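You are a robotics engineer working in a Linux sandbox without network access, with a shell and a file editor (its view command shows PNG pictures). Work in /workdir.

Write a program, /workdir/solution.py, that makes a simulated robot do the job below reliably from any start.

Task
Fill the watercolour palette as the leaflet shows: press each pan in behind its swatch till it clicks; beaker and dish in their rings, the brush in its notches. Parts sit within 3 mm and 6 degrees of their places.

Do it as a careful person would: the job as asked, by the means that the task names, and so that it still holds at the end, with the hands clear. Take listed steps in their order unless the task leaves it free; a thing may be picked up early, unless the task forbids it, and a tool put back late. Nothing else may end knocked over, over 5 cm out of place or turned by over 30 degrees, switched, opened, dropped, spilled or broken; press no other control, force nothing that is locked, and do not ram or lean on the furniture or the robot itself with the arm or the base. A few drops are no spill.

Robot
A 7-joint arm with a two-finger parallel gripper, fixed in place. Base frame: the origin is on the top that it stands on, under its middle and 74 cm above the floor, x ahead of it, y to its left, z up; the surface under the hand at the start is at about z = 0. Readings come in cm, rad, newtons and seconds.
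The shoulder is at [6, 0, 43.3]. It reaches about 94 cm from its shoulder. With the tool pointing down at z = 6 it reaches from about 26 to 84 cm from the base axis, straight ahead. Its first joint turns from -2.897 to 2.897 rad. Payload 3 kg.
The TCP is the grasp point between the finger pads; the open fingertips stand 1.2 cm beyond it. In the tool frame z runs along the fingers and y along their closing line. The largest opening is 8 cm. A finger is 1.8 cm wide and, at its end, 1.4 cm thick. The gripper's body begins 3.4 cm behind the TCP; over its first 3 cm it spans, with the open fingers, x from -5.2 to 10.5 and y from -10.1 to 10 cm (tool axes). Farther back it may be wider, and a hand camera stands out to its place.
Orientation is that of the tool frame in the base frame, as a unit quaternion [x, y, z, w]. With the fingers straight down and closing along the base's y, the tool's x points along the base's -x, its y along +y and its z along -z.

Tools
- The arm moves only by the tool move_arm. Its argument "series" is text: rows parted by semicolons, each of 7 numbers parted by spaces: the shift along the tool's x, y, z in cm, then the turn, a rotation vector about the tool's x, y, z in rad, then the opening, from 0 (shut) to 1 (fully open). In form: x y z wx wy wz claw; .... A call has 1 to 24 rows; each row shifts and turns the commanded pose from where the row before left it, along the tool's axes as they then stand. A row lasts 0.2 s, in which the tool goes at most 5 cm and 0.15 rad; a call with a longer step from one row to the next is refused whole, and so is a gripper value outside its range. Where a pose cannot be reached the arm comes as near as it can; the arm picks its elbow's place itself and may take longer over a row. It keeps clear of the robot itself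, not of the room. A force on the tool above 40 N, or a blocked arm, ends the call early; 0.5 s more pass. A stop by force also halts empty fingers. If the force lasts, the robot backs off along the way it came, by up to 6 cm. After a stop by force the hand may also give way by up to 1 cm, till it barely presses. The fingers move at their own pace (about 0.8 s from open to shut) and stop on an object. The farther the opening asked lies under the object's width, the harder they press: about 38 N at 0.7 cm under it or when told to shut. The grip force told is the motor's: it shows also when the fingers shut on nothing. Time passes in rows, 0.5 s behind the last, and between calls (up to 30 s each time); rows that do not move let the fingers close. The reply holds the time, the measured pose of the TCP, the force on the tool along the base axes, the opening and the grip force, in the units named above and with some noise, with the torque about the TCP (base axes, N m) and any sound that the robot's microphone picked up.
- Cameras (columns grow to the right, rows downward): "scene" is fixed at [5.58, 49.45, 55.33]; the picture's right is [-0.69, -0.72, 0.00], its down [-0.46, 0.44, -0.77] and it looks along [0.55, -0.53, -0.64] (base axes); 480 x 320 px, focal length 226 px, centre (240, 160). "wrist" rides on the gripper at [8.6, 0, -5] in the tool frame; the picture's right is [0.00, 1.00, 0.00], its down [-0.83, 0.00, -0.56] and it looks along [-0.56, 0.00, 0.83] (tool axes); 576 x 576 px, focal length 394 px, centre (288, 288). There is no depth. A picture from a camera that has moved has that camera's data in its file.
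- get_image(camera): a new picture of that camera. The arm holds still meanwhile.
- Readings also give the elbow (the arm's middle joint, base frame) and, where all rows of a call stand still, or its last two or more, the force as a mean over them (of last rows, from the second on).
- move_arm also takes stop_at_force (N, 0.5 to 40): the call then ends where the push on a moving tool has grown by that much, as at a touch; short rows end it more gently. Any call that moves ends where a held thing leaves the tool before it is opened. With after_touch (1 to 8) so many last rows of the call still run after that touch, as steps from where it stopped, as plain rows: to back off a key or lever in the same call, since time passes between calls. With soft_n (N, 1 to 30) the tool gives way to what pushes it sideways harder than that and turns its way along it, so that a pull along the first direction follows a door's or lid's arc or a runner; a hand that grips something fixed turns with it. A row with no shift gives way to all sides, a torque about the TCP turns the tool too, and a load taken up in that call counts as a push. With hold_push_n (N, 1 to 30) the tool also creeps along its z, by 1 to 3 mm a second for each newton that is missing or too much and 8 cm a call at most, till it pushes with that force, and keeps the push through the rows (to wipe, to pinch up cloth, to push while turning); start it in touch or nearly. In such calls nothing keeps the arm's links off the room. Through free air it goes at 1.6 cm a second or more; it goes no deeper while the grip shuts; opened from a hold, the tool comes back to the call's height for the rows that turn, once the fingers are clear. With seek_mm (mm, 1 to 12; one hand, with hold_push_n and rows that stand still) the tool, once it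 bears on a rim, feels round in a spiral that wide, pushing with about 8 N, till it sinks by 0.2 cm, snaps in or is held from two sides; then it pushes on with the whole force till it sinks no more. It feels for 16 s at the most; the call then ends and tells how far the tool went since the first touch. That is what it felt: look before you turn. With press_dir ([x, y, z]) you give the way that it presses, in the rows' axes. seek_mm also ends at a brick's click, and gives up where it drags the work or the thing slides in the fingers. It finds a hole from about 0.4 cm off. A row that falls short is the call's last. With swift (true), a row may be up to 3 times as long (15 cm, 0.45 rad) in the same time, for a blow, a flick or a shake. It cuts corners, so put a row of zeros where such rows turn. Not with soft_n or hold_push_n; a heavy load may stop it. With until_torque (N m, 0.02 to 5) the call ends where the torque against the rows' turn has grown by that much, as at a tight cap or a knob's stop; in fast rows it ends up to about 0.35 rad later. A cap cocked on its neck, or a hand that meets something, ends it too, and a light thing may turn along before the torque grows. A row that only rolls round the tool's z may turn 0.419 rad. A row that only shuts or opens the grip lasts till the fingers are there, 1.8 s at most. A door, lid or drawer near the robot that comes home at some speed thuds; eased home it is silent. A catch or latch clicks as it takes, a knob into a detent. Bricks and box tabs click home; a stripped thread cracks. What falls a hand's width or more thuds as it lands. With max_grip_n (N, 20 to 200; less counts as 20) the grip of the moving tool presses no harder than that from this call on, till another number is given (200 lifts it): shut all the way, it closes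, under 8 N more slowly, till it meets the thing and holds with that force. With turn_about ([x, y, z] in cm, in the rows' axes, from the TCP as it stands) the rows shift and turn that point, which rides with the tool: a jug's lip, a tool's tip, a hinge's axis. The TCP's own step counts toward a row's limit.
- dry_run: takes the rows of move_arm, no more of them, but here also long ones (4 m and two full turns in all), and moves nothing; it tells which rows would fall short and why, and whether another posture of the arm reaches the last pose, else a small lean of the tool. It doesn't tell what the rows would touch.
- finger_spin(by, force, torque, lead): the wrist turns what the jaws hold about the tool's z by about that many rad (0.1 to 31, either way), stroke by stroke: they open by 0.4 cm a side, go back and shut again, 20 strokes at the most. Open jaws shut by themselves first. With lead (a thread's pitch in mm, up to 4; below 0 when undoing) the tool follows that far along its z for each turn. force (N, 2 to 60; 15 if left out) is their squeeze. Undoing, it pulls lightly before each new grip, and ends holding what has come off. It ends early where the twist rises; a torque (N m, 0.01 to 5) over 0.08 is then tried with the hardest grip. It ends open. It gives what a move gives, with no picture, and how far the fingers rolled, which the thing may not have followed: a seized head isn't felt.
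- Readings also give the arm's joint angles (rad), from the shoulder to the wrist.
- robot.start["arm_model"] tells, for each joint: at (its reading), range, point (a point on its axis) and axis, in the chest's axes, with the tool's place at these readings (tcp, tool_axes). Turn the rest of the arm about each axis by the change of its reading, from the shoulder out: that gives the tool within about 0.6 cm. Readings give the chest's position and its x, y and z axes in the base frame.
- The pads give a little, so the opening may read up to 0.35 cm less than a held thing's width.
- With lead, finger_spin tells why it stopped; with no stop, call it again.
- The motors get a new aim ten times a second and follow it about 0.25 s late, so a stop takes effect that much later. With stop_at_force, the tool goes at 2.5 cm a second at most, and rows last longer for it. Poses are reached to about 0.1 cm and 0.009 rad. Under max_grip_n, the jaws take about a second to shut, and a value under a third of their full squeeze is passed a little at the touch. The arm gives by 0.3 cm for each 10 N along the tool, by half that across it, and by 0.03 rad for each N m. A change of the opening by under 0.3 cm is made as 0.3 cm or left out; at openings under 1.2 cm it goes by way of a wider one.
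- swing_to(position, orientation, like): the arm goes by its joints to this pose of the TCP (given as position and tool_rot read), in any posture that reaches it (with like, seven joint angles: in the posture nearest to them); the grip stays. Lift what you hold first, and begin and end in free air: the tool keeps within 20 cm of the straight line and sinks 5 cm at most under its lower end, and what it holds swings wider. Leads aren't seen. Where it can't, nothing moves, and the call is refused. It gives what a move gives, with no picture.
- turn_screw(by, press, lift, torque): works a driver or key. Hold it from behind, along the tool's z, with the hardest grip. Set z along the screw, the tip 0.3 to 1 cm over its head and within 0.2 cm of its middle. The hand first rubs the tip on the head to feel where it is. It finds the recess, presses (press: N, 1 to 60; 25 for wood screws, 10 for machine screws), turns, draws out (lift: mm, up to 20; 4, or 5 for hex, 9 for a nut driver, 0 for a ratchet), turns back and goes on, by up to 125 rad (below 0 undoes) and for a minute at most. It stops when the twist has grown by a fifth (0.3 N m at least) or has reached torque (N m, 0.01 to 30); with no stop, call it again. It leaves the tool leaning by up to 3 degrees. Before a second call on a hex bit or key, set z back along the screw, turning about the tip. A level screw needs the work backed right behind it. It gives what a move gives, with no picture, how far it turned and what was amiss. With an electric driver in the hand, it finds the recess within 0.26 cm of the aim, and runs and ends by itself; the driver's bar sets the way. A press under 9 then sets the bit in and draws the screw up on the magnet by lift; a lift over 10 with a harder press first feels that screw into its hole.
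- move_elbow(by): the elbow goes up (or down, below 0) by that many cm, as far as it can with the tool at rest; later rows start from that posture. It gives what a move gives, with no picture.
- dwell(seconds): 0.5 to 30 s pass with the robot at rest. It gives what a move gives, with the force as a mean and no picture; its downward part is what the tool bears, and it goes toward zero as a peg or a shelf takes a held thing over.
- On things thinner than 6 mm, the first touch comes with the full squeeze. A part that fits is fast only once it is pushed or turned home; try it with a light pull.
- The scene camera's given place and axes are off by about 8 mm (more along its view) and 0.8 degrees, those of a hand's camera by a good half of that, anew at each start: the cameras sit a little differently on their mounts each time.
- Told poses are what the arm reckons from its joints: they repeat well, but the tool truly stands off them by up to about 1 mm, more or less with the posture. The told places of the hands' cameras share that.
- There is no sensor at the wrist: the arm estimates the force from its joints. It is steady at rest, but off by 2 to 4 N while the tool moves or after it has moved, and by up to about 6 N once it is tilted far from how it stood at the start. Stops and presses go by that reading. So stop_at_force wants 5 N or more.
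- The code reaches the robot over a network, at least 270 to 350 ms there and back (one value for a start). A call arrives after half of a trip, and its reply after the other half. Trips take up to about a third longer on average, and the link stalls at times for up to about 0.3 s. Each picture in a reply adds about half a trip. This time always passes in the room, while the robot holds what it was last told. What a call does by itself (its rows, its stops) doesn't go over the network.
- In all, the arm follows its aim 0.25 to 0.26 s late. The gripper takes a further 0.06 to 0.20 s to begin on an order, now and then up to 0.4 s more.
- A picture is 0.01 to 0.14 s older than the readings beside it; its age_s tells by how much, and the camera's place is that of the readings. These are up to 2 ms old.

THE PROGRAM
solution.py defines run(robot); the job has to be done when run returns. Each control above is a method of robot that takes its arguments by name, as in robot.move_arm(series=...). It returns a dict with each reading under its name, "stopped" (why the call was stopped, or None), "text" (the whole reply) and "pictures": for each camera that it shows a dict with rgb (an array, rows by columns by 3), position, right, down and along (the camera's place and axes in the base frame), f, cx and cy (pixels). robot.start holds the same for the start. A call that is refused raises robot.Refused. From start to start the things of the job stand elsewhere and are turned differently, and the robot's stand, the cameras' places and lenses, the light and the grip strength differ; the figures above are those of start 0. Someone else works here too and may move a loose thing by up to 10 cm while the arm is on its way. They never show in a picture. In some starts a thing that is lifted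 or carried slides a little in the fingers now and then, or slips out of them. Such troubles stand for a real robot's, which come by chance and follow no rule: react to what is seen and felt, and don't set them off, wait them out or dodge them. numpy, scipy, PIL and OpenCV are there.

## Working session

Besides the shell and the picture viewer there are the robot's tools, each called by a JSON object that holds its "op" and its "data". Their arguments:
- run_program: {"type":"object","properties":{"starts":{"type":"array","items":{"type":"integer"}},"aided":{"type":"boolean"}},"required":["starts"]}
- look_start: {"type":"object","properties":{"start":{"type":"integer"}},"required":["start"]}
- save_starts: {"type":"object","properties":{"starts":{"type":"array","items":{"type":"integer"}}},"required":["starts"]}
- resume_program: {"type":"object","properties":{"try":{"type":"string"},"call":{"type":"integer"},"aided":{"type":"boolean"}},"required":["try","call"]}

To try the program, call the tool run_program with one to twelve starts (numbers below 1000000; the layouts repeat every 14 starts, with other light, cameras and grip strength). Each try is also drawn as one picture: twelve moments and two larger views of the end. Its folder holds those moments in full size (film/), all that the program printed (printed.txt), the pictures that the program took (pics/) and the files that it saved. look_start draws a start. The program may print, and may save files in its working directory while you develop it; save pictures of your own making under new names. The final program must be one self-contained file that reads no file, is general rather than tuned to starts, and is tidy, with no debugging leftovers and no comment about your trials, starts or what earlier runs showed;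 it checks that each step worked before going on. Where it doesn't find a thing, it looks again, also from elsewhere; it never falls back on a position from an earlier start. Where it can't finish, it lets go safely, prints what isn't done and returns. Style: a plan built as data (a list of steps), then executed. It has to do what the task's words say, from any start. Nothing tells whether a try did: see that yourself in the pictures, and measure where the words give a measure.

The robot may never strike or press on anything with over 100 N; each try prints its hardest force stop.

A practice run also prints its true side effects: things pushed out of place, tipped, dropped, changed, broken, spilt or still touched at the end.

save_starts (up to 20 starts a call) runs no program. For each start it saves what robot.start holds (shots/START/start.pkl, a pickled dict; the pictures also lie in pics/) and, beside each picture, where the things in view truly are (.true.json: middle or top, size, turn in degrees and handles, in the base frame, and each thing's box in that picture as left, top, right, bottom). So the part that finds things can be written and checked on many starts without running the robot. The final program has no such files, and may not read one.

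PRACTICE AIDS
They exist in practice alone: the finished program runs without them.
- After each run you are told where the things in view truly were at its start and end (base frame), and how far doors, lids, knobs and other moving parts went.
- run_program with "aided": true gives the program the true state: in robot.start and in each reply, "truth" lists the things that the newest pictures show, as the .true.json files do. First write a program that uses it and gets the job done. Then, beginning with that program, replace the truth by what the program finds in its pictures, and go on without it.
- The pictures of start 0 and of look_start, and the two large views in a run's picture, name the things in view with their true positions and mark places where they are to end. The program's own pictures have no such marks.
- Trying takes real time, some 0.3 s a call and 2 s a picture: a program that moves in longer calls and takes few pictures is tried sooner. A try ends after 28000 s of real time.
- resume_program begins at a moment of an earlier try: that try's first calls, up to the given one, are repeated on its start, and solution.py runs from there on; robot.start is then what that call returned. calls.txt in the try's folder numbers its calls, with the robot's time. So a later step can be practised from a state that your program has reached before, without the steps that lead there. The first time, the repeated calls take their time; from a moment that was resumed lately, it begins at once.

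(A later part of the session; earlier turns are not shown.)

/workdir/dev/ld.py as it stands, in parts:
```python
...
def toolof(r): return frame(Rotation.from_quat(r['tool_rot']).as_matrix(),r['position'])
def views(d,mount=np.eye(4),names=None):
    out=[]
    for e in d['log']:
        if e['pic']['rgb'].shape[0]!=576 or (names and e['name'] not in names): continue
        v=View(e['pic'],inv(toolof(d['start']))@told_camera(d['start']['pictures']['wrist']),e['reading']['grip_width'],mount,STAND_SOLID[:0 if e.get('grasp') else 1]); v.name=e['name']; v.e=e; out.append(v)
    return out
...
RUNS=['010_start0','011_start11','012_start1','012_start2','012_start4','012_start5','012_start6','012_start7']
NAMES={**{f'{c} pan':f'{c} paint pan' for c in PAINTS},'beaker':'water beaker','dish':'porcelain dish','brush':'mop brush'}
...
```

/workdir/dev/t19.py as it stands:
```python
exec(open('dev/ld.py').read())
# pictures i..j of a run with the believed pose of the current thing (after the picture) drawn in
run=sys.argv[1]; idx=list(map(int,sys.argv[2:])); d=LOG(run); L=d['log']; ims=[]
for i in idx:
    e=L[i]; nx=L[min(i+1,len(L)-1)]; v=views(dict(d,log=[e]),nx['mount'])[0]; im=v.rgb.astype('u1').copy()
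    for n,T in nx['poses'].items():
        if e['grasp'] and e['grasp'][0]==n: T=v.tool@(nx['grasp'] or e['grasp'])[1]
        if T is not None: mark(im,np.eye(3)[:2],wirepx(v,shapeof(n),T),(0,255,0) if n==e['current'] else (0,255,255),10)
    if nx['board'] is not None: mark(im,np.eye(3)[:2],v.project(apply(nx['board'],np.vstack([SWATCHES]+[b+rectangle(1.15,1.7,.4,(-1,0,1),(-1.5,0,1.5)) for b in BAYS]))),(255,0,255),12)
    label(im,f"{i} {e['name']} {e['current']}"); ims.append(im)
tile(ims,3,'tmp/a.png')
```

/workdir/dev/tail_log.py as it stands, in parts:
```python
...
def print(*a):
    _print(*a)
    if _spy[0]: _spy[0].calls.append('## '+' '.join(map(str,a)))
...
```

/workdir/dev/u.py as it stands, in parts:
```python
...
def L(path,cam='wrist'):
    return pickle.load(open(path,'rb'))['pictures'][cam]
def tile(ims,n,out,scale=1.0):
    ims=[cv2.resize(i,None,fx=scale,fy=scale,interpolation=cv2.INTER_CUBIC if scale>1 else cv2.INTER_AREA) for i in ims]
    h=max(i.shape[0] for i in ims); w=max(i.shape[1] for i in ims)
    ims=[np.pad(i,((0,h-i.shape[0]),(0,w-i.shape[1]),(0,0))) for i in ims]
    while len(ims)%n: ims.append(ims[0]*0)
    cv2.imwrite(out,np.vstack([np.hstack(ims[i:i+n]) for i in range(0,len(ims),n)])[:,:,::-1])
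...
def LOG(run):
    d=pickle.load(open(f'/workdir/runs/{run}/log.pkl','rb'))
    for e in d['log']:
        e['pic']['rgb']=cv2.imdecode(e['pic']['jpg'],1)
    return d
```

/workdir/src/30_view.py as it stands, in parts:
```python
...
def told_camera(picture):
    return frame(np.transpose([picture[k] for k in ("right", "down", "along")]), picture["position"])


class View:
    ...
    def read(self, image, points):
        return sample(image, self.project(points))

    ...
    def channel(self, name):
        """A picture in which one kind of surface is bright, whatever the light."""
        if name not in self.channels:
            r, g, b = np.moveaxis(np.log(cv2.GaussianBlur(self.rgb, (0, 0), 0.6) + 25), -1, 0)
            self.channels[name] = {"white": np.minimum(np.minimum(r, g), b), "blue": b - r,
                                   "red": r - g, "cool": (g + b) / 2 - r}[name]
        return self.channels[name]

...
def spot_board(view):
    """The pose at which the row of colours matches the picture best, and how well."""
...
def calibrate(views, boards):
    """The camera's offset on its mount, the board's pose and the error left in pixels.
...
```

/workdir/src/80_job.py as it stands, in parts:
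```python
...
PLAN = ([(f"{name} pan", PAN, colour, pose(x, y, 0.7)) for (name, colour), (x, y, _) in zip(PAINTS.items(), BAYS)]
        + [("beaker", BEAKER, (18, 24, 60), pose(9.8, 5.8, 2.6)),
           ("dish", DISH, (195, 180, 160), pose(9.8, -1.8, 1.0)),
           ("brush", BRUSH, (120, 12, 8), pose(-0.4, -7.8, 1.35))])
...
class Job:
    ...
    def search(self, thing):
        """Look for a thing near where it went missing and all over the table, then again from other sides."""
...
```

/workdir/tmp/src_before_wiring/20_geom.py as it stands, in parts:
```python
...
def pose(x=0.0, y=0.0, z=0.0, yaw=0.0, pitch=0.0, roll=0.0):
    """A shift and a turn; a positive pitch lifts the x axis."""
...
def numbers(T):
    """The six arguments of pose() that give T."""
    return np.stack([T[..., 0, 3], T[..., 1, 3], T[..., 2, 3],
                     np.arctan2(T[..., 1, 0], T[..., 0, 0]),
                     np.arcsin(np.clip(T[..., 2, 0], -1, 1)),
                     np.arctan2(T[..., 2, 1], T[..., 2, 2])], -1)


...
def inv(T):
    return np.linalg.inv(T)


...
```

View /workdir/tmp/a.png

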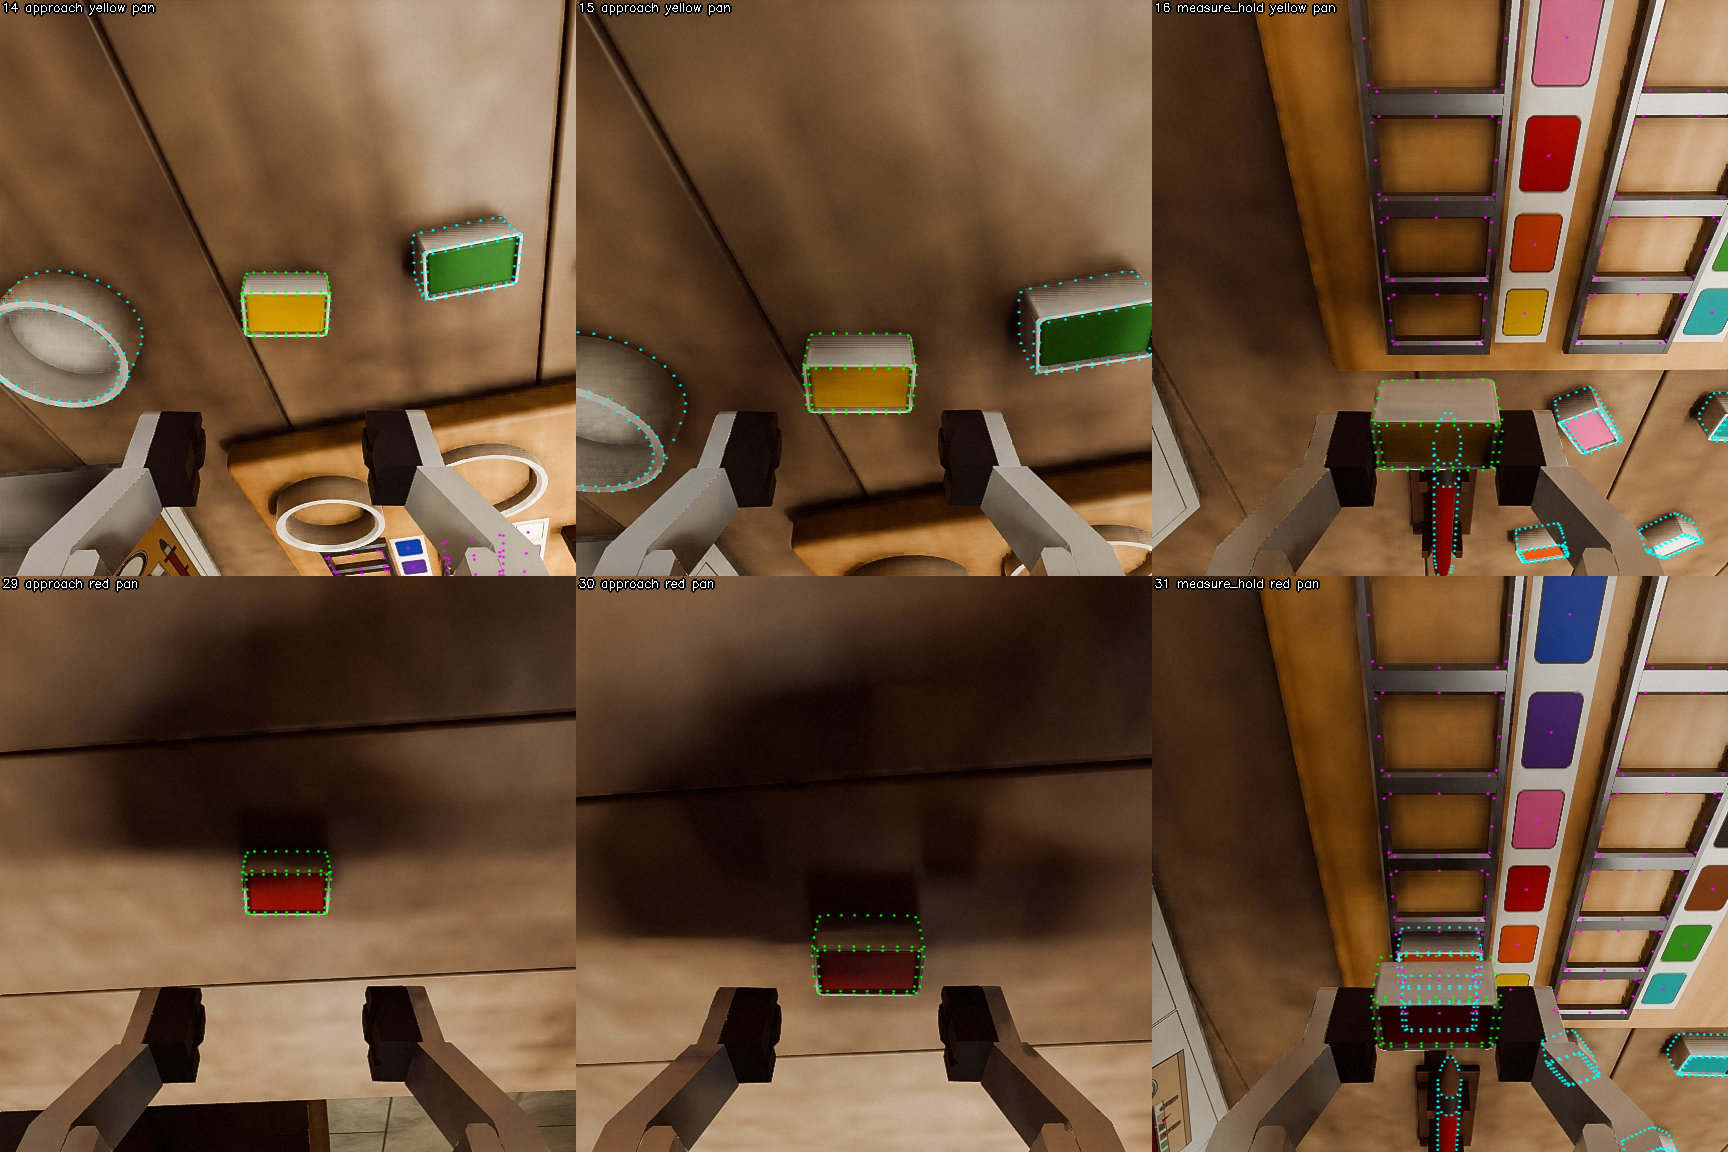

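```bash
cd /workdir && cat > dev/t20.py <<'E'
exec(open('dev/ld.py').read())
import re
for run in sys.argv[1:]:
    d=LOG(run); L=d['log']; tr=open(f'runs/{run}/trace.txt').read().split('\n'); print(run,numbers(L[-1]['mount']))
    for i,e in enumerate(L[:-1]):
        if e['name']!='measure_hold' or 'pan' not in e['grasp'][0]: continue
        n=e['grasp'][0]; T={t['name']:t for t in e['truth']}; nx=L[i+1]; tool=toolof(e['reading']); place=dict((p[0],p[3]) for p in PLAN)[n]
        if 'palette board' not in T or NAMES[n] not in T or np.linalg.norm((nx['board']@place-tool)[:2,3])>3: continue
        bt=T['palette board']; Bt=pose(*bt['centre'][:2],1.8,np.radians(bt['yaw'])); R=tool[:3,:3].T
        k=next(j for j,l in enumerate(tr) if l.startswith(f"{e['n']} picture")); P=[np.array(eval(re.search(r'p=(\[.*?\])',l).group(1))) for l in tr[k+1:k+3] if 'p=' in l]
        held=R@(T[NAMES[n]]['centre']-tool[:3,3])-e['grasp'][1][:3,3]
        berr=R@((nx['board']@place)-(Bt@place))[:3,3]; b0=R@((e['board']@place)-(Bt@place))[:3,3]
        want=(nx['board']@place)[:3,3]-tool[:3,:3]@e['grasp'][1][:3,3]
        fail=any('did not click' in l for l in tr[k:k+9])
        print(f'{i:3d} {n[:6]:6s} w{e["grasp"][2]} held true-nom',held.round(2),'board err before',b0[:2].round(2),'after',berr[:2].round(2),'arm at 1.6',(R@(P[0]-want))[:2].round(2),'touch',(R@(P[1]-want)).round(2),'FAIL'*fail)
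E
python dev/t20.py 014_start10 013_start3 014_start9 013_start8
```

```text
014_start10 [ 0.024 -0.209 -0.725  0.003 -0.002 -0.003]
 16 yellow w3.2 held true-nom [ 0.15 -0.09 -0.  ] board err before [-0.21  0.07] after [-0.2  -0.12] arm at 1.6 [ 0.04 -0.01] touch [-0.09 -0.07 -0.43] FAIL
 20 yellow w3.2 held true-nom [ 0.08 -0.1   0.02] board err before [-0.2  -0.12] after [-0.2  -0.08] arm at 1.6 [-0.07  0.08] touch [ 0.03  0.04 -0.2 ] 
 24 orange w3.2 held true-nom [ 0.08 -0.09 -0.01] board err before [-0.13 -0.02] after [-0.17 -0.1 ] arm at 1.6 [-0.06  0.07] touch [ 0.04  0.08 -0.25] 
 31 red pa w3.2 held true-nom [-0.11 -0.06 -0.01] board err before [-0.1  -0.03] after [-0.19 -0.08] arm at 1.6 [-0.07 -0.08] touch [-0.01 -0.08 -0.43] FAIL
 35 red pa w3.2 held true-nom [ 0.21 -0.06  0.  ] board err before [-0.12 -0.01] after [-0.1  -0.02] arm at 1.6 [-0.02  0.04] touch [-0.03 -0.04 -0.37] 
 39 pink p w3.2 held true-nom [-0.14 -0.1   0.02] board err before [-0.1  -0.02] after [-0.1  -0.08] arm at 1.6 [0.17 0.02] touch [ 0.24  0.03 -0.33] 
013_start3 [0.036 0.019 0.4   0.002 0.002 0.002]
 16 yellow w2.1 held true-nom [-0.16 -0.05 -0.03] board err before [0.2  0.09] after [0.19 0.26] arm at 1.6 [ 0.11 -0.07] touch [ 0.11 -0.08 -0.34] 
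 20 orange w3.2 held true-nom [-0.19  0.04  0.02] board err before [ 0.19 -0.12] after [ 0.09 -0.07] arm at 1.6 [-0.16  0.01] touch [ 0.05 -0.01 -0.12] Traceback (most recent call last):
  File "/workdir/dev/t20.py", line 15, in <module>
    print(f'{i:3d} {n[:6]:6s} w{e["grasp"][2]} held true-nom',held.round(2),'board err before',b0[:2].round(2),'after',berr[:2].round(2),'arm at 1.6',(R@(P[0]-want))[:2].round(2),'touch',(R@(P[1]-want)).round(2),'FAIL'*fail)
                                                                                                                                                                                               ~^^^
IndexError: list index out of range
```

```bash
cd /workdir
cat > dev/t21.py <<'E'
exec(open('dev/ld.py').read())
ims=[]
for run in ('014_start10','013_start3','012_start6','012_start2'):
    d=LOG(run); C=[e for e in d['log'] if e['name']=='find_board']
    for e in C[1],C[3]:
        ims.append(cv2.resize(e['pic']['rgb'][380:576,0:196],None,fx=2,fy=2,interpolation=cv2.INTER_CUBIC)); ims.append(cv2.resize(e['pic']['rgb'][380:576,380:576],None,fx=2,fy=2,interpolation=cv2.INTER_CUBIC))
    print(C[0]['pic']['f'],C[0]['reading']['grip_width'])
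tile(ims,4,'tmp/b.png')
E
python dev/t21.py; python dev/t19.py 014_start9 26 27 28 29 30 31
```

```text
394.1 8.01
394.1 7.99
394.1 8.0
394.1 7.99
```

View /workdir/tmp/b.png

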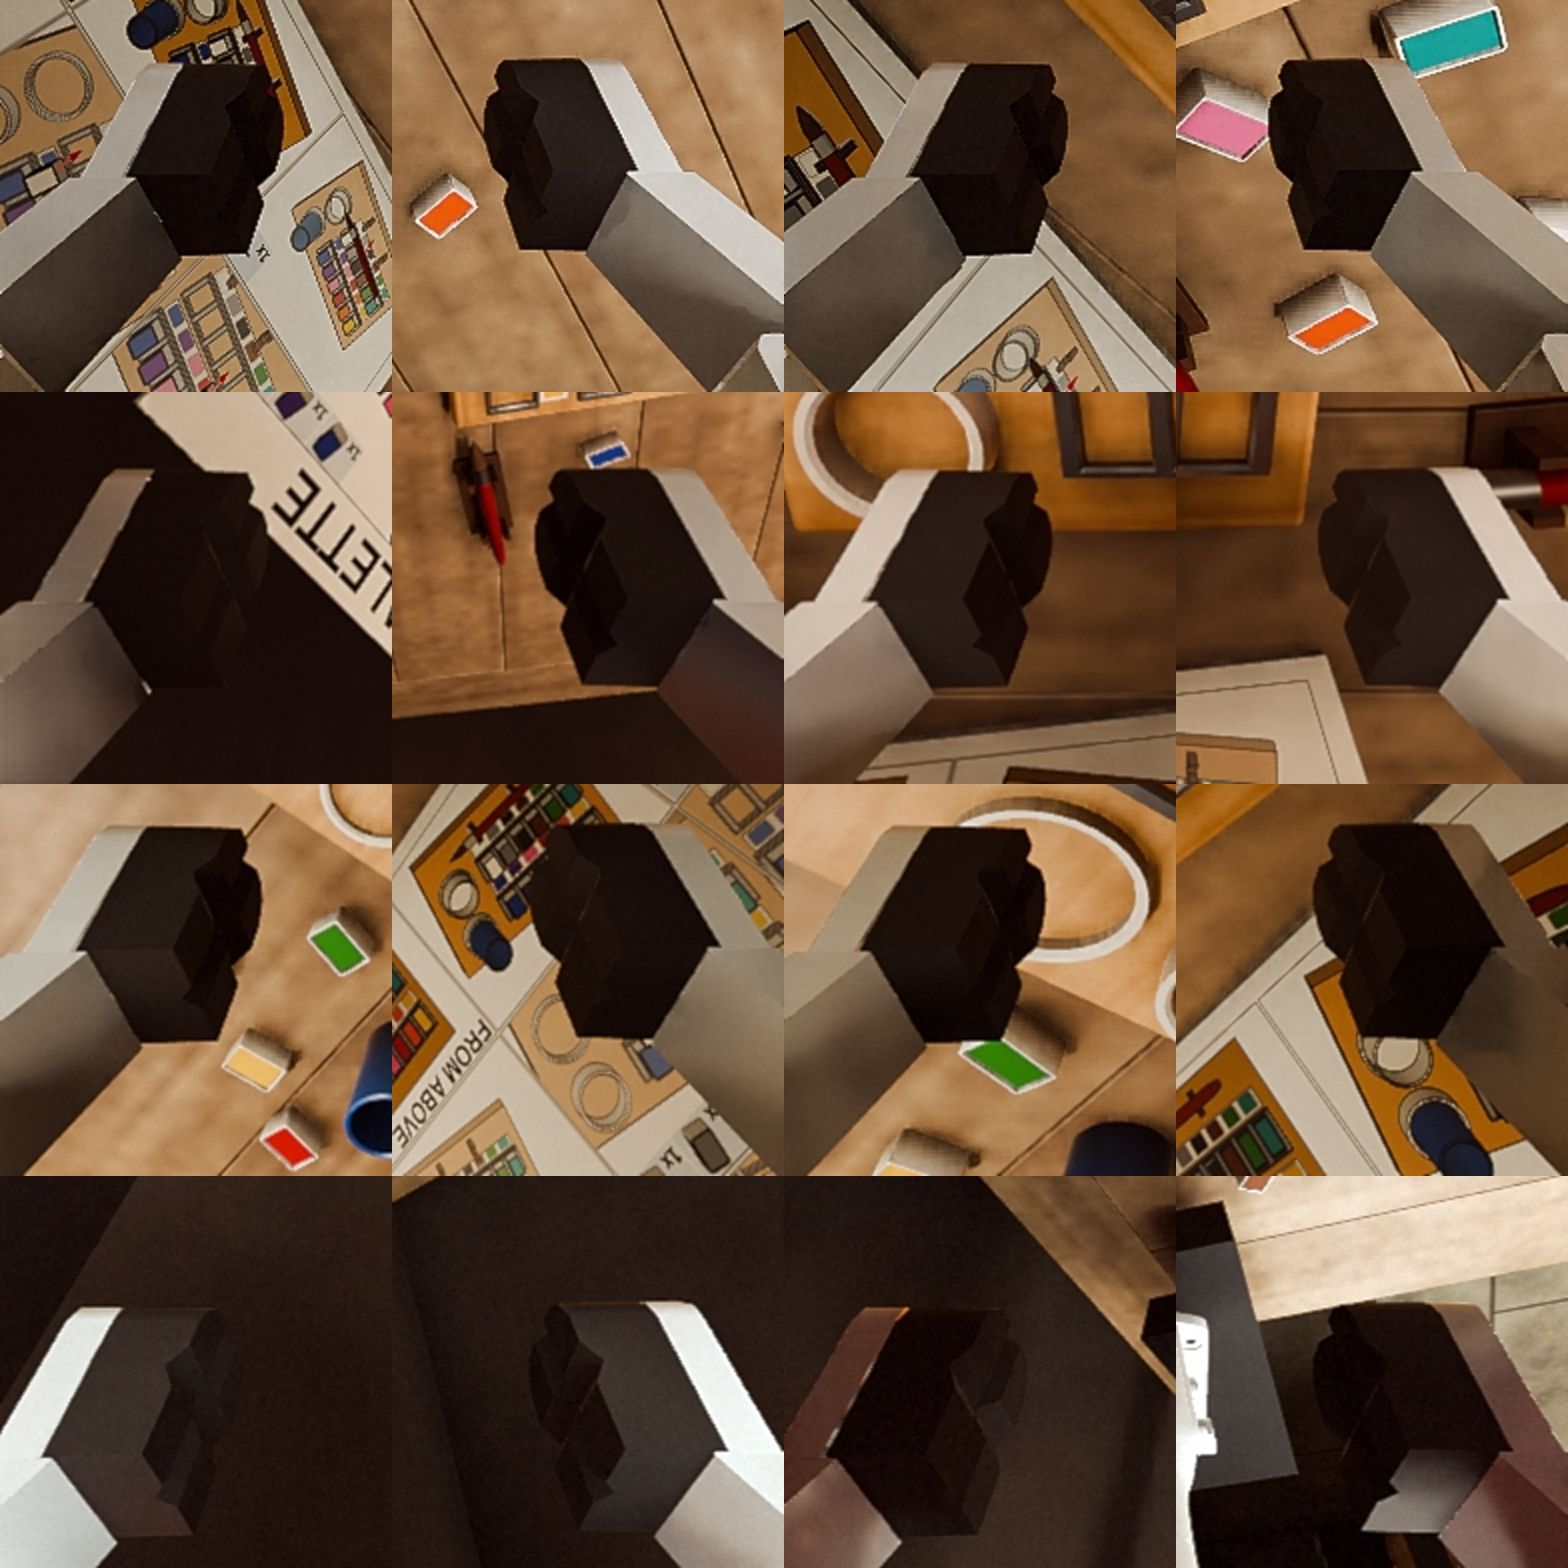

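View /workdir/tmp/a.png

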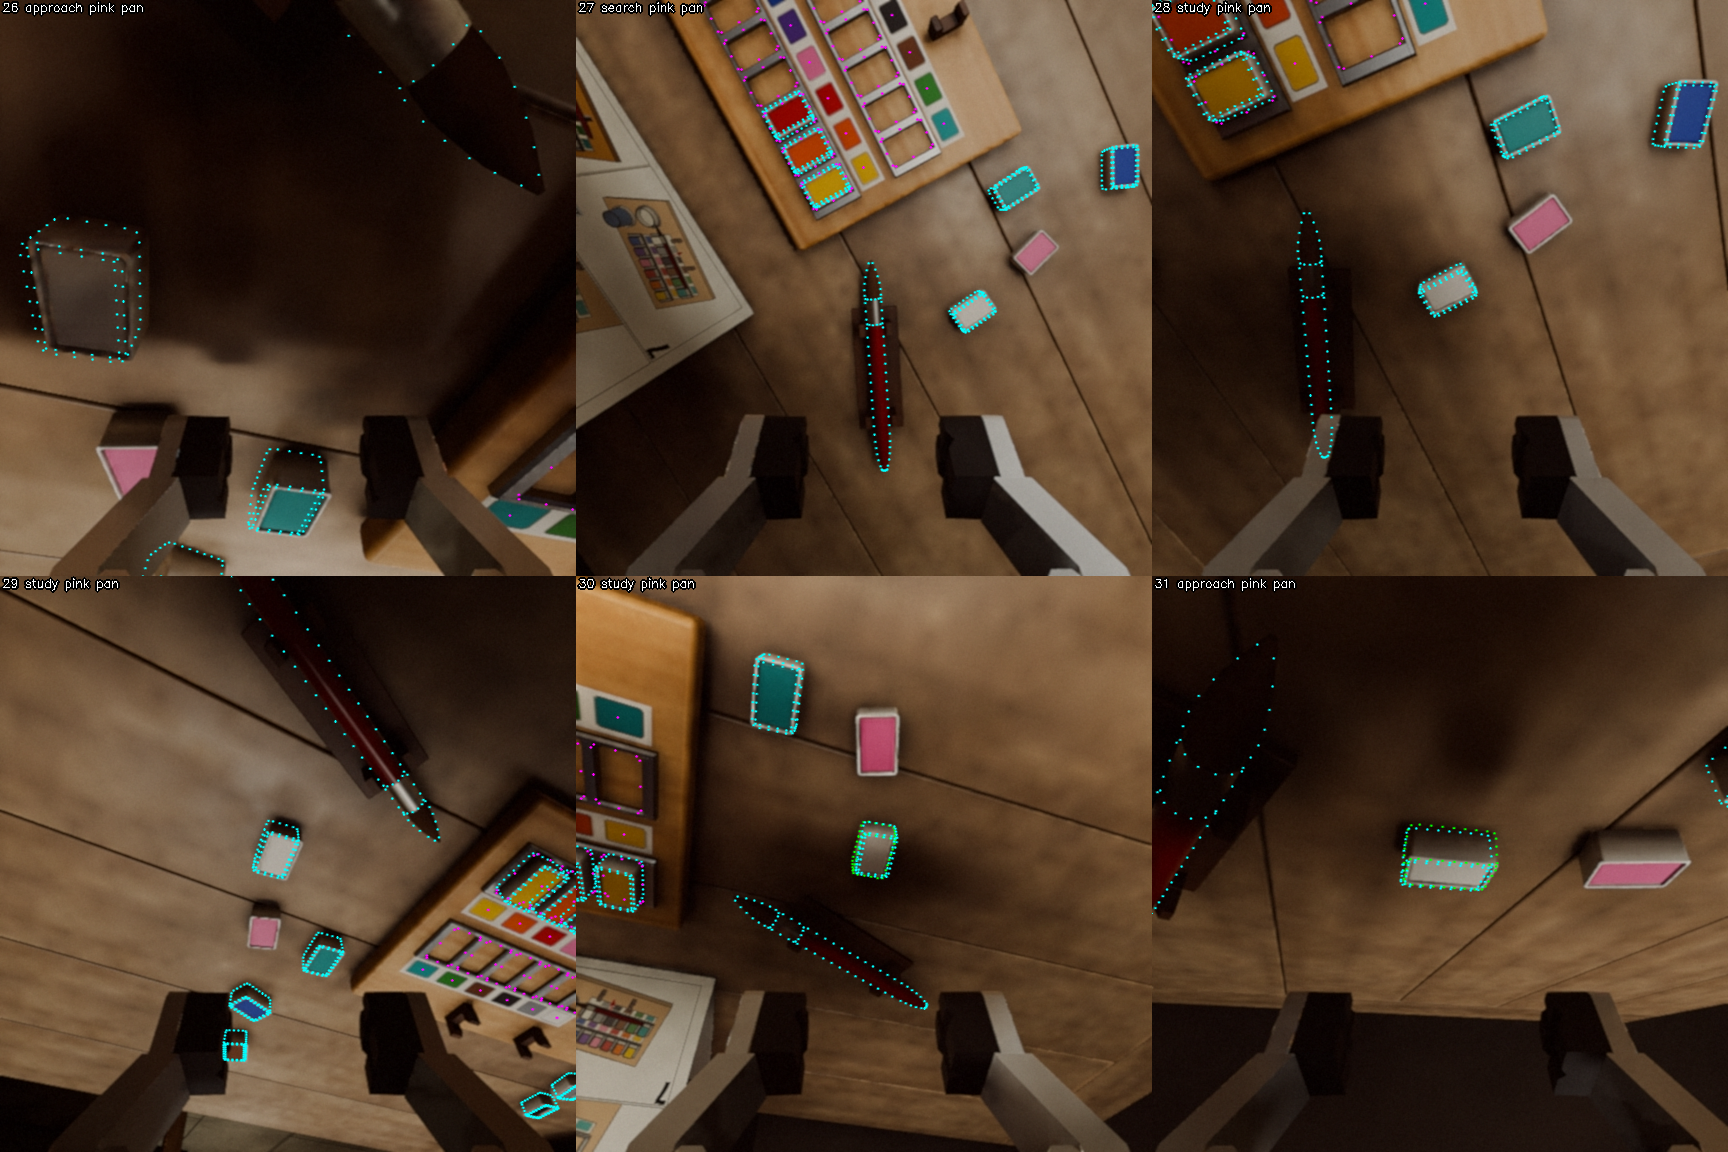

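```bash
cd /workdir && python - <<'E'
import pickle
d=pickle.load(open('/workdir/runs/014_start10/log.pkl','rb'))
for n in ('beaker','dish','purple pan','blue pan','teal pan','green pan','brown pan','black pan','grey pan','white pan','brush'):
    print(n,[(i,e['name'][:3]) for i,e in enumerate(d['log']) if e['current']==n and e['name'] in('search','study')])
E
```

```text
beaker [(43, 'sea'), (44, 'stu'), (45, 'stu'), (46, 'stu')]
dish [(49, 'sea'), (50, 'stu'), (51, 'stu'), (52, 'stu')]
purple pan [(55, 'sea'), (56, 'stu'), (57, 'stu'), (58, 'stu')]
blue pan [(61, 'sea'), (62, 'stu'), (63, 'stu'), (64, 'stu')]
teal pan [(67, 'sea'), (68, 'stu'), (69, 'stu'), (70, 'stu')]
green pan [(73, 'sea'), (74, 'stu'), (75, 'stu'), (76, 'stu'), (77, 'stu'), (78, 'stu'), (79, 'stu')]
brown pan [(82, 'sea'), (83, 'sea'), (84, 'stu'), (85, 'stu'), (86, 'stu')]
black pan [(89, 'sea'), (90, 'stu'), (91, 'stu'), (92, 'stu'), (93, 'stu'), (94, 'stu'), (95, 'stu'), (96, 'stu'), (97, 'stu'), (98, 'stu')]
grey pan [(101, 'sea'), (102, 'stu'), (103, 'stu'), (104, 'stu')]
white pan [(107, 'sea'), (108, 'stu'), (109, 'stu'), (110, 'stu'), (111, 'stu'), (112, 'stu'), (113, 'stu'), (114, 'stu'), (115, 'stu'), (116, 'stu')]
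brush [(119, 'sea'), (120, 'sea'), (121, 'stu'), (122, 'stu'), (123, 'stu')]
```

```bash
cd /workdir && python dev/t19.py 014_start10 49 50 52 107 110 116
```

```text
(no output)
```

View /workdir/tmp/a.png

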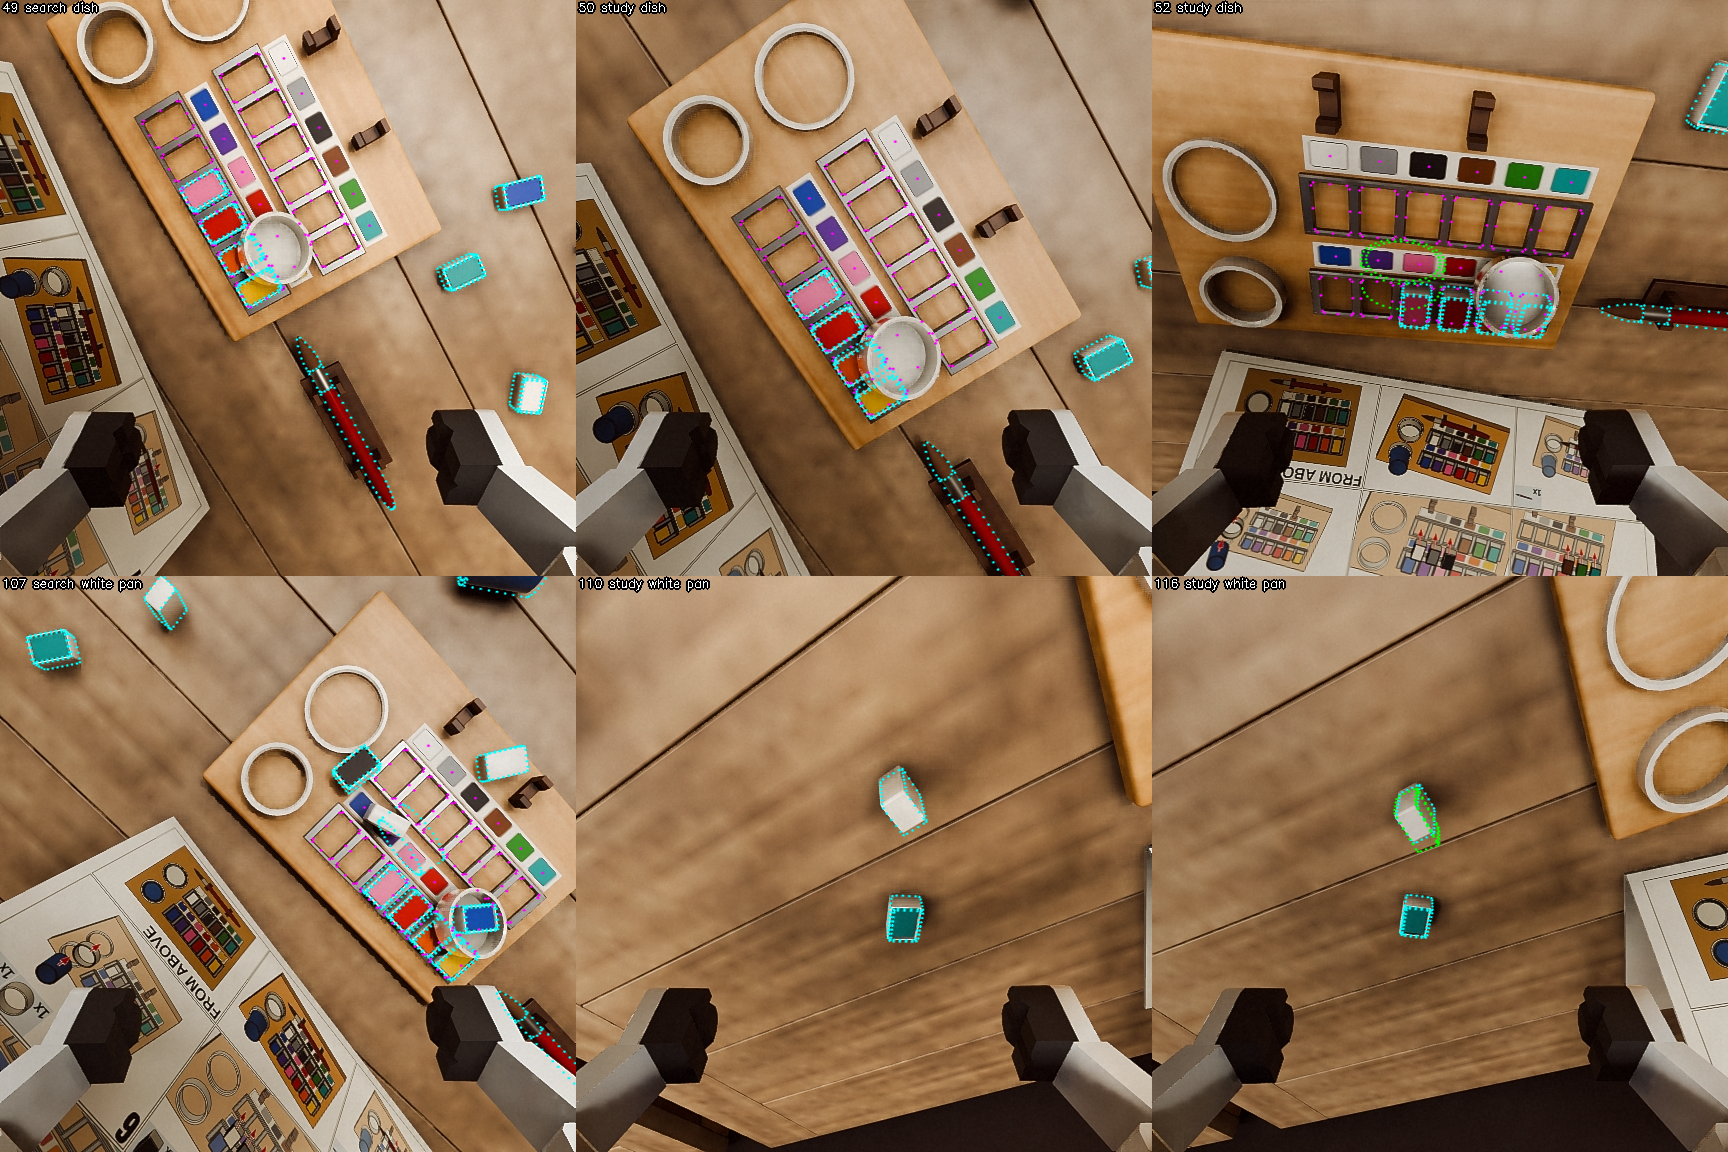

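```bash
cd /workdir && cat > dev/t22.py <<'E'
exec(open('dev/ld.py').read())
import pickle
CAL=RUNS+['013_start3','013_start8','014_start9','014_start10']+['006_start%d'%i for i in range(14,21)]+['007_start13','011_start1','011_start2','011_start4','011_start5','011_start6']
out={}
for run in CAL:
    try: d=LOG(run)
    except Exception as x: print(run,x); continue
    C=[e for e in d['log'] if e['name'] in('find_board','cal')][-4:]
    if len(C)<4 or any(k.split('_')[1]==run.split('_')[1] for k in out): continue
    V=views(dict(d,log=C)); m,B,err=calibrate(V,[spot_board(v)[0] for v in V]); print(run,numbers(m),round(err,2),[v.opening for v in V],V[0].f)
    out[run]=(dict(start=d['start'],log=[{k:v for k,v in e.items()} for e in C]),m)
pickle.dump(out,open('tmp/cal.pkl','wb'))
# mean picture as the nominal camera would see the plane through the fingers
acc=[]
for run,(d,m) in out.items():
    V=views(d,m); v=V[0]; uu,vv=np.meshgrid(np.arange(0,576,.5),np.arange(380,576,.5)); cam=v.told
    rays=np.stack([(uu-287.5)/v.f,(vv-287.5)/v.f,np.ones_like(uu)],-1)@cam[:3,:3].T; n=v.tool[:3,0]; p0=v.tool[:3,3]+.88*n
    P=cam[:3,3]+rays*((p0-cam[:3,3])@n/(rays@n))[...,None]
    acc.append(v.read(np.mean([w.channel('white') for w in V],0),P))
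im=np.mean(acc,0); im=np.uint8(np.clip((im-im.min())/np.ptp(im)*255,0,255)); one=acc[0]; one=np.uint8((one-one.min())/np.ptp(one)*255)
cv2.imwrite('tmp/a.png',np.vstack([im,one]))
E
python dev/t22.py
```

```text
010_start0 [-0.045  0.301 -0.344  0.011 -0.004 -0.008] 0.21 [8.0, 8.0, 8.0, 8.0] 394.1
011_start11 [-0.086 -0.012  0.642 -0.001 -0.001  0.005] 0.14 [7.99, 7.99, 7.99, 7.99] 394.1
012_start1 [-0.131 -0.149 -0.566 -0.001 -0.006 -0.007] 0.14 [8.01, 8.01, 8.01, 8.01] 394.1
012_start2 [ 0.066 -0.502  0.752  0.004 -0.001 -0.006] 0.08 [7.99, 7.99, 7.99, 7.99] 394.1
012_start4 [ 0.207  0.288 -0.19   0.016  0.015  0.   ] 0.14 [8.01, 8.01, 8.01, 8.01] 394.1
012_start5 [-0.239  0.468 -0.159  0.003  0.003  0.009] 0.16 [8.01, 8.01, 8.01, 8.01] 394.1
012_start6 [-0.113  0.445  0.417  0.001 -0.005  0.003] 0.14 [8.0, 8.0, 8.0, 8.0] 394.1
012_start7 [-0.117  0.138  0.287  0.003 -0.006  0.008] 0.07 [8.0, 8.0, 8.0, 8.0] 394.1
013_start3 [-0.085  0.019  0.4    0.002  0.002  0.002] 0.16 [7.99, 7.99, 7.99, 7.99] 394.1
013_start8 [-0.08  -0.216 -0.062  0.001  0.006 -0.008] 0.19 [8.0, 8.0, 8.0, 8.0] 394.1
014_start9 [-0.168  0.033  0.     0.001 -0.     0.008] 0.15 [8.0, 8.0, 8.0, 8.0] 394.1
014_start10 [ 0.134 -0.209 -0.725  0.003 -0.002 -0.003] 0.11 [8.01, 8.01, 8.01, 8.01] 394.1
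006_start14 [Errno 2] No such file or directory: '/workdir/runs/006_start14/log.pkl'
006_start15 [-0.249 -0.005  0.823  0.001  0.008  0.002] 0.14 [8.0, 8.0, 8.0, 8.0] 394.1
006_start16 [Errno 2] No such file or directory: '/workdir/runs/006_start16/log.pkl'
006_start17 [-0.008 -0.321  0.231 -0.005  0.003 -0.003] 0.09 [8.01, 8.01, 8.01, 8.01] 394.1
006_start18 [ 0.539 -0.055  0.712  0.003 -0.001 -0.001] 0.22 [8.01, 8.01, 8.01, 8.01] 394.1
006_start19 [Errno 2] No such file or directory: '/workdir/runs/006_start19/log.pkl'
006_start20 [Errno 2] No such file or directory: '/workdir/runs/006_start20/log.pkl'
007_start13 [Errno 2] No such file or directory: '/workdir/runs/007_start13/log.pkl'
```

View /workdir/tmp/a.png

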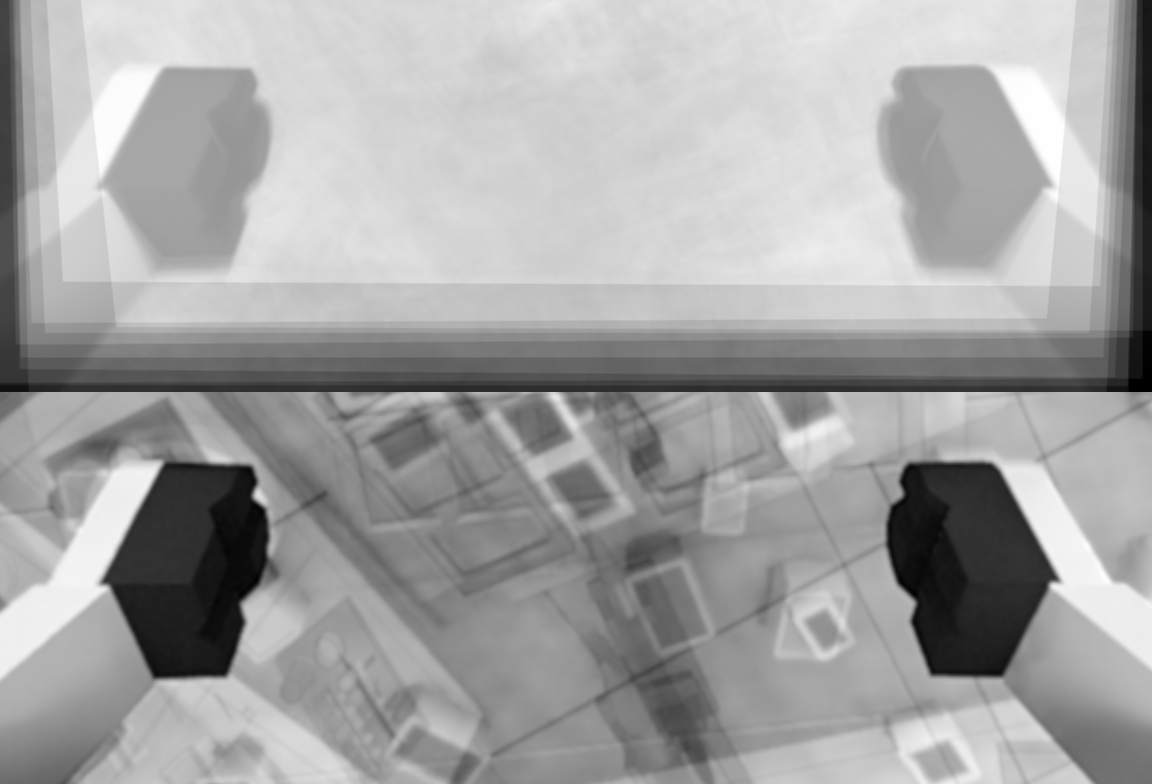

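```bash
cd /workdir && cat > dev/t23.py <<'E'
exec(open('dev/ld.py').read())
import pickle
out=pickle.load(open('tmp/cal.pkl','rb')); d,m=out['010_start0']; it=inv(toolof(d['start']))@told_camera(d['start']['pictures']['wrist']); print(it)
def back(u,v,axis,val):
    r=it[:3,:3]@((u/2-287.5)/394.1,(380+v/2-287.5)/394.1,1); return it[:3,3]+r*(val-it[axis,3])/r[axis]
for u,v in((161,67),(248,67),(101,186)): print(back(u,v,0,.88))
z=back(101,186,0,.88)[2]
for u,v in((154,269),(227,269)): print(back(u,v,2,z))
E
python dev/t23.py
```

```text
[[ 0.001 -0.827 -0.561  8.56 ]
 [ 1.    -0.     0.002 -0.12 ]
 [-0.001 -0.561  0.827 -5.11 ]
 [ 0.     0.     0.     1.   ]]
[ 0.88  -4.989  0.92 ]
[ 0.88  -3.963  0.919]
[ 0.88  -4.964 -0.556]
[-0.807 -4.927 -0.556]
[-0.809 -4.092 -0.556]
```

```bash
cd /workdir && cat > dev/t24.py <<'E'
exec(open('dev/ld.py').read())
for run in RUNS+['013_start3','014_start10']:
    d=pickle.load(open(f'runs/{run}/log.pkl','rb')); it=inv(toolof(d['start']))@told_camera(d['start']['pictures']['wrist'])
    A=np.array([(inv(toolof(e['reading']))@told_camera(e['pic']))[:3,3] for e in d['log']])
    print(run,it[:3,3],it[:3,2],'later',np.median(A,0),A.std(0))
print({k:v for k,v in d['start'].items() if k not in('pictures','truth','arm_model','text')})
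E
python dev/t24.py; ls runs/014_start10/pics | head -4; cat runs/014_start10/pics/*3_wrist.json | head -c 900
```

```text
010_start0 [ 8.56 -0.12 -5.11] [-0.561  0.002  0.827] later [ 8.668 -0.116 -5.081] [0.064 0.077 0.027]
011_start11 [ 8.73  0.11 -5.1 ] [-0.564 -0.001  0.826] later [ 8.615  0.12  -5.085] [0.065 0.071 0.035]
012_start1 [ 8.591  0.143 -5.103] [-0.563 -0.002  0.827] later [ 8.5    0.101 -5.103] [0.104 0.087 0.036]
012_start2 [ 8.53  0.13 -5.06] [-0.562  0.     0.827] later [ 8.662  0.082 -5.083] [0.091 0.09  0.036]
012_start4 [ 8.6   -0.167 -5.1  ] [-0.562  0.001  0.827] later [ 8.65  -0.101 -5.08 ] [0.082 0.083 0.039]
012_start5 [ 8.67 -0.16 -5.09] [-0.563  0.     0.826] later [ 8.726 -0.022 -5.077] [0.114 0.079 0.037]
012_start6 [ 8.66 -0.22 -5.11] [-0.561  0.     0.828] later [ 8.677 -0.158 -5.101] [0.105 0.144 0.039]
012_start7 [ 8.48 -0.05 -5.1 ] [-0.561  0.     0.827] later [ 8.668 -0.113 -5.083] [0.069 0.093 0.031]
013_start3 [ 8.58 -0.15 -5.11] [-0.562 -0.001  0.827] later [ 8.688 -0.146 -5.088] [0.071 0.084 0.027]
014_start10 [ 8.49   0.077 -5.08 ] [-0.562  0.     0.827] later [ 8.542 -0.001 -5.094] [0.065 0.089 0.036]
{'stopped': None, 't': 0.0, 'position': [49.06, 26.89, 31.03], 'tool_rot': [-0.001, 1.0, 0.0, 0.0], 'wrist_force': [0.0, 0.0, 0.0], 'torque': [0.0, 0.0, 0.0], 'grip_width': 8.01, 'grip_force': 0.0, 'joint angles': [0.539, 0.054, 0.019, 2.344, -0.002, 0.744, 0.559], 'elbow': [14.39, 5.2, 74.42], 'chest position': [-0.0, 0.01, 43.31], 'chest axes': [[1.0, 0.0002, 0.0], [-0.0002, 1.0, 0.0], [0.0, 0.0, 1.0]]}
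000_scene.json
000_scene.png
000_wrist.json
000_wrist.png
{"position": [41.88, 22.37, 45.21], "right": [-0.5292, 0.8485, 0.0014], "down": [0.7028, 0.4375, 0.561], "along": [0.4754, 0.2979, -0.8278], "f": 394.1, "cx": 288.0, "cy": 288.0, "age_s": 0.121}{"position": [57.19, 7.84, 23.83], "right": [-0.9767, -0.2144, -0.0017], "down": [-0.2053, 0.9331, 0.2952], "along": [-0.0617, 0.2887, -0.9554], "f": 394.1, "cx": 288.0, "cy": 288.0, "age_s": 0.107}{"position": [68.74, 24.99, 48.39], "right": [-0.9787, 0.2051, -0.0004], "down": [0.2029, 0.9685, 0.1448], "along": [0.0301, 0.1417, -0.9894], "f": 394.1, "cx": 288.0, "cy": 288.0, "age_s": 0.132}{"position": [57.06, 6.62, 12.88], "right": [-0.7121, 0.7021, 0.0009], "down": [0.5802, 0.5877, 0.5639], "along": [0.3954, 0.4021, -0.8258], "f": 394.1, "cx": 288.0, "cy": 288.0, "age_s": 0.13}{"position": [57.14, 6.56, 15.62], "right": [-0.7099, 0.7043, 0.0002], "down": [0.5824, 0.5868, 0.5625], "along": [0.39
```

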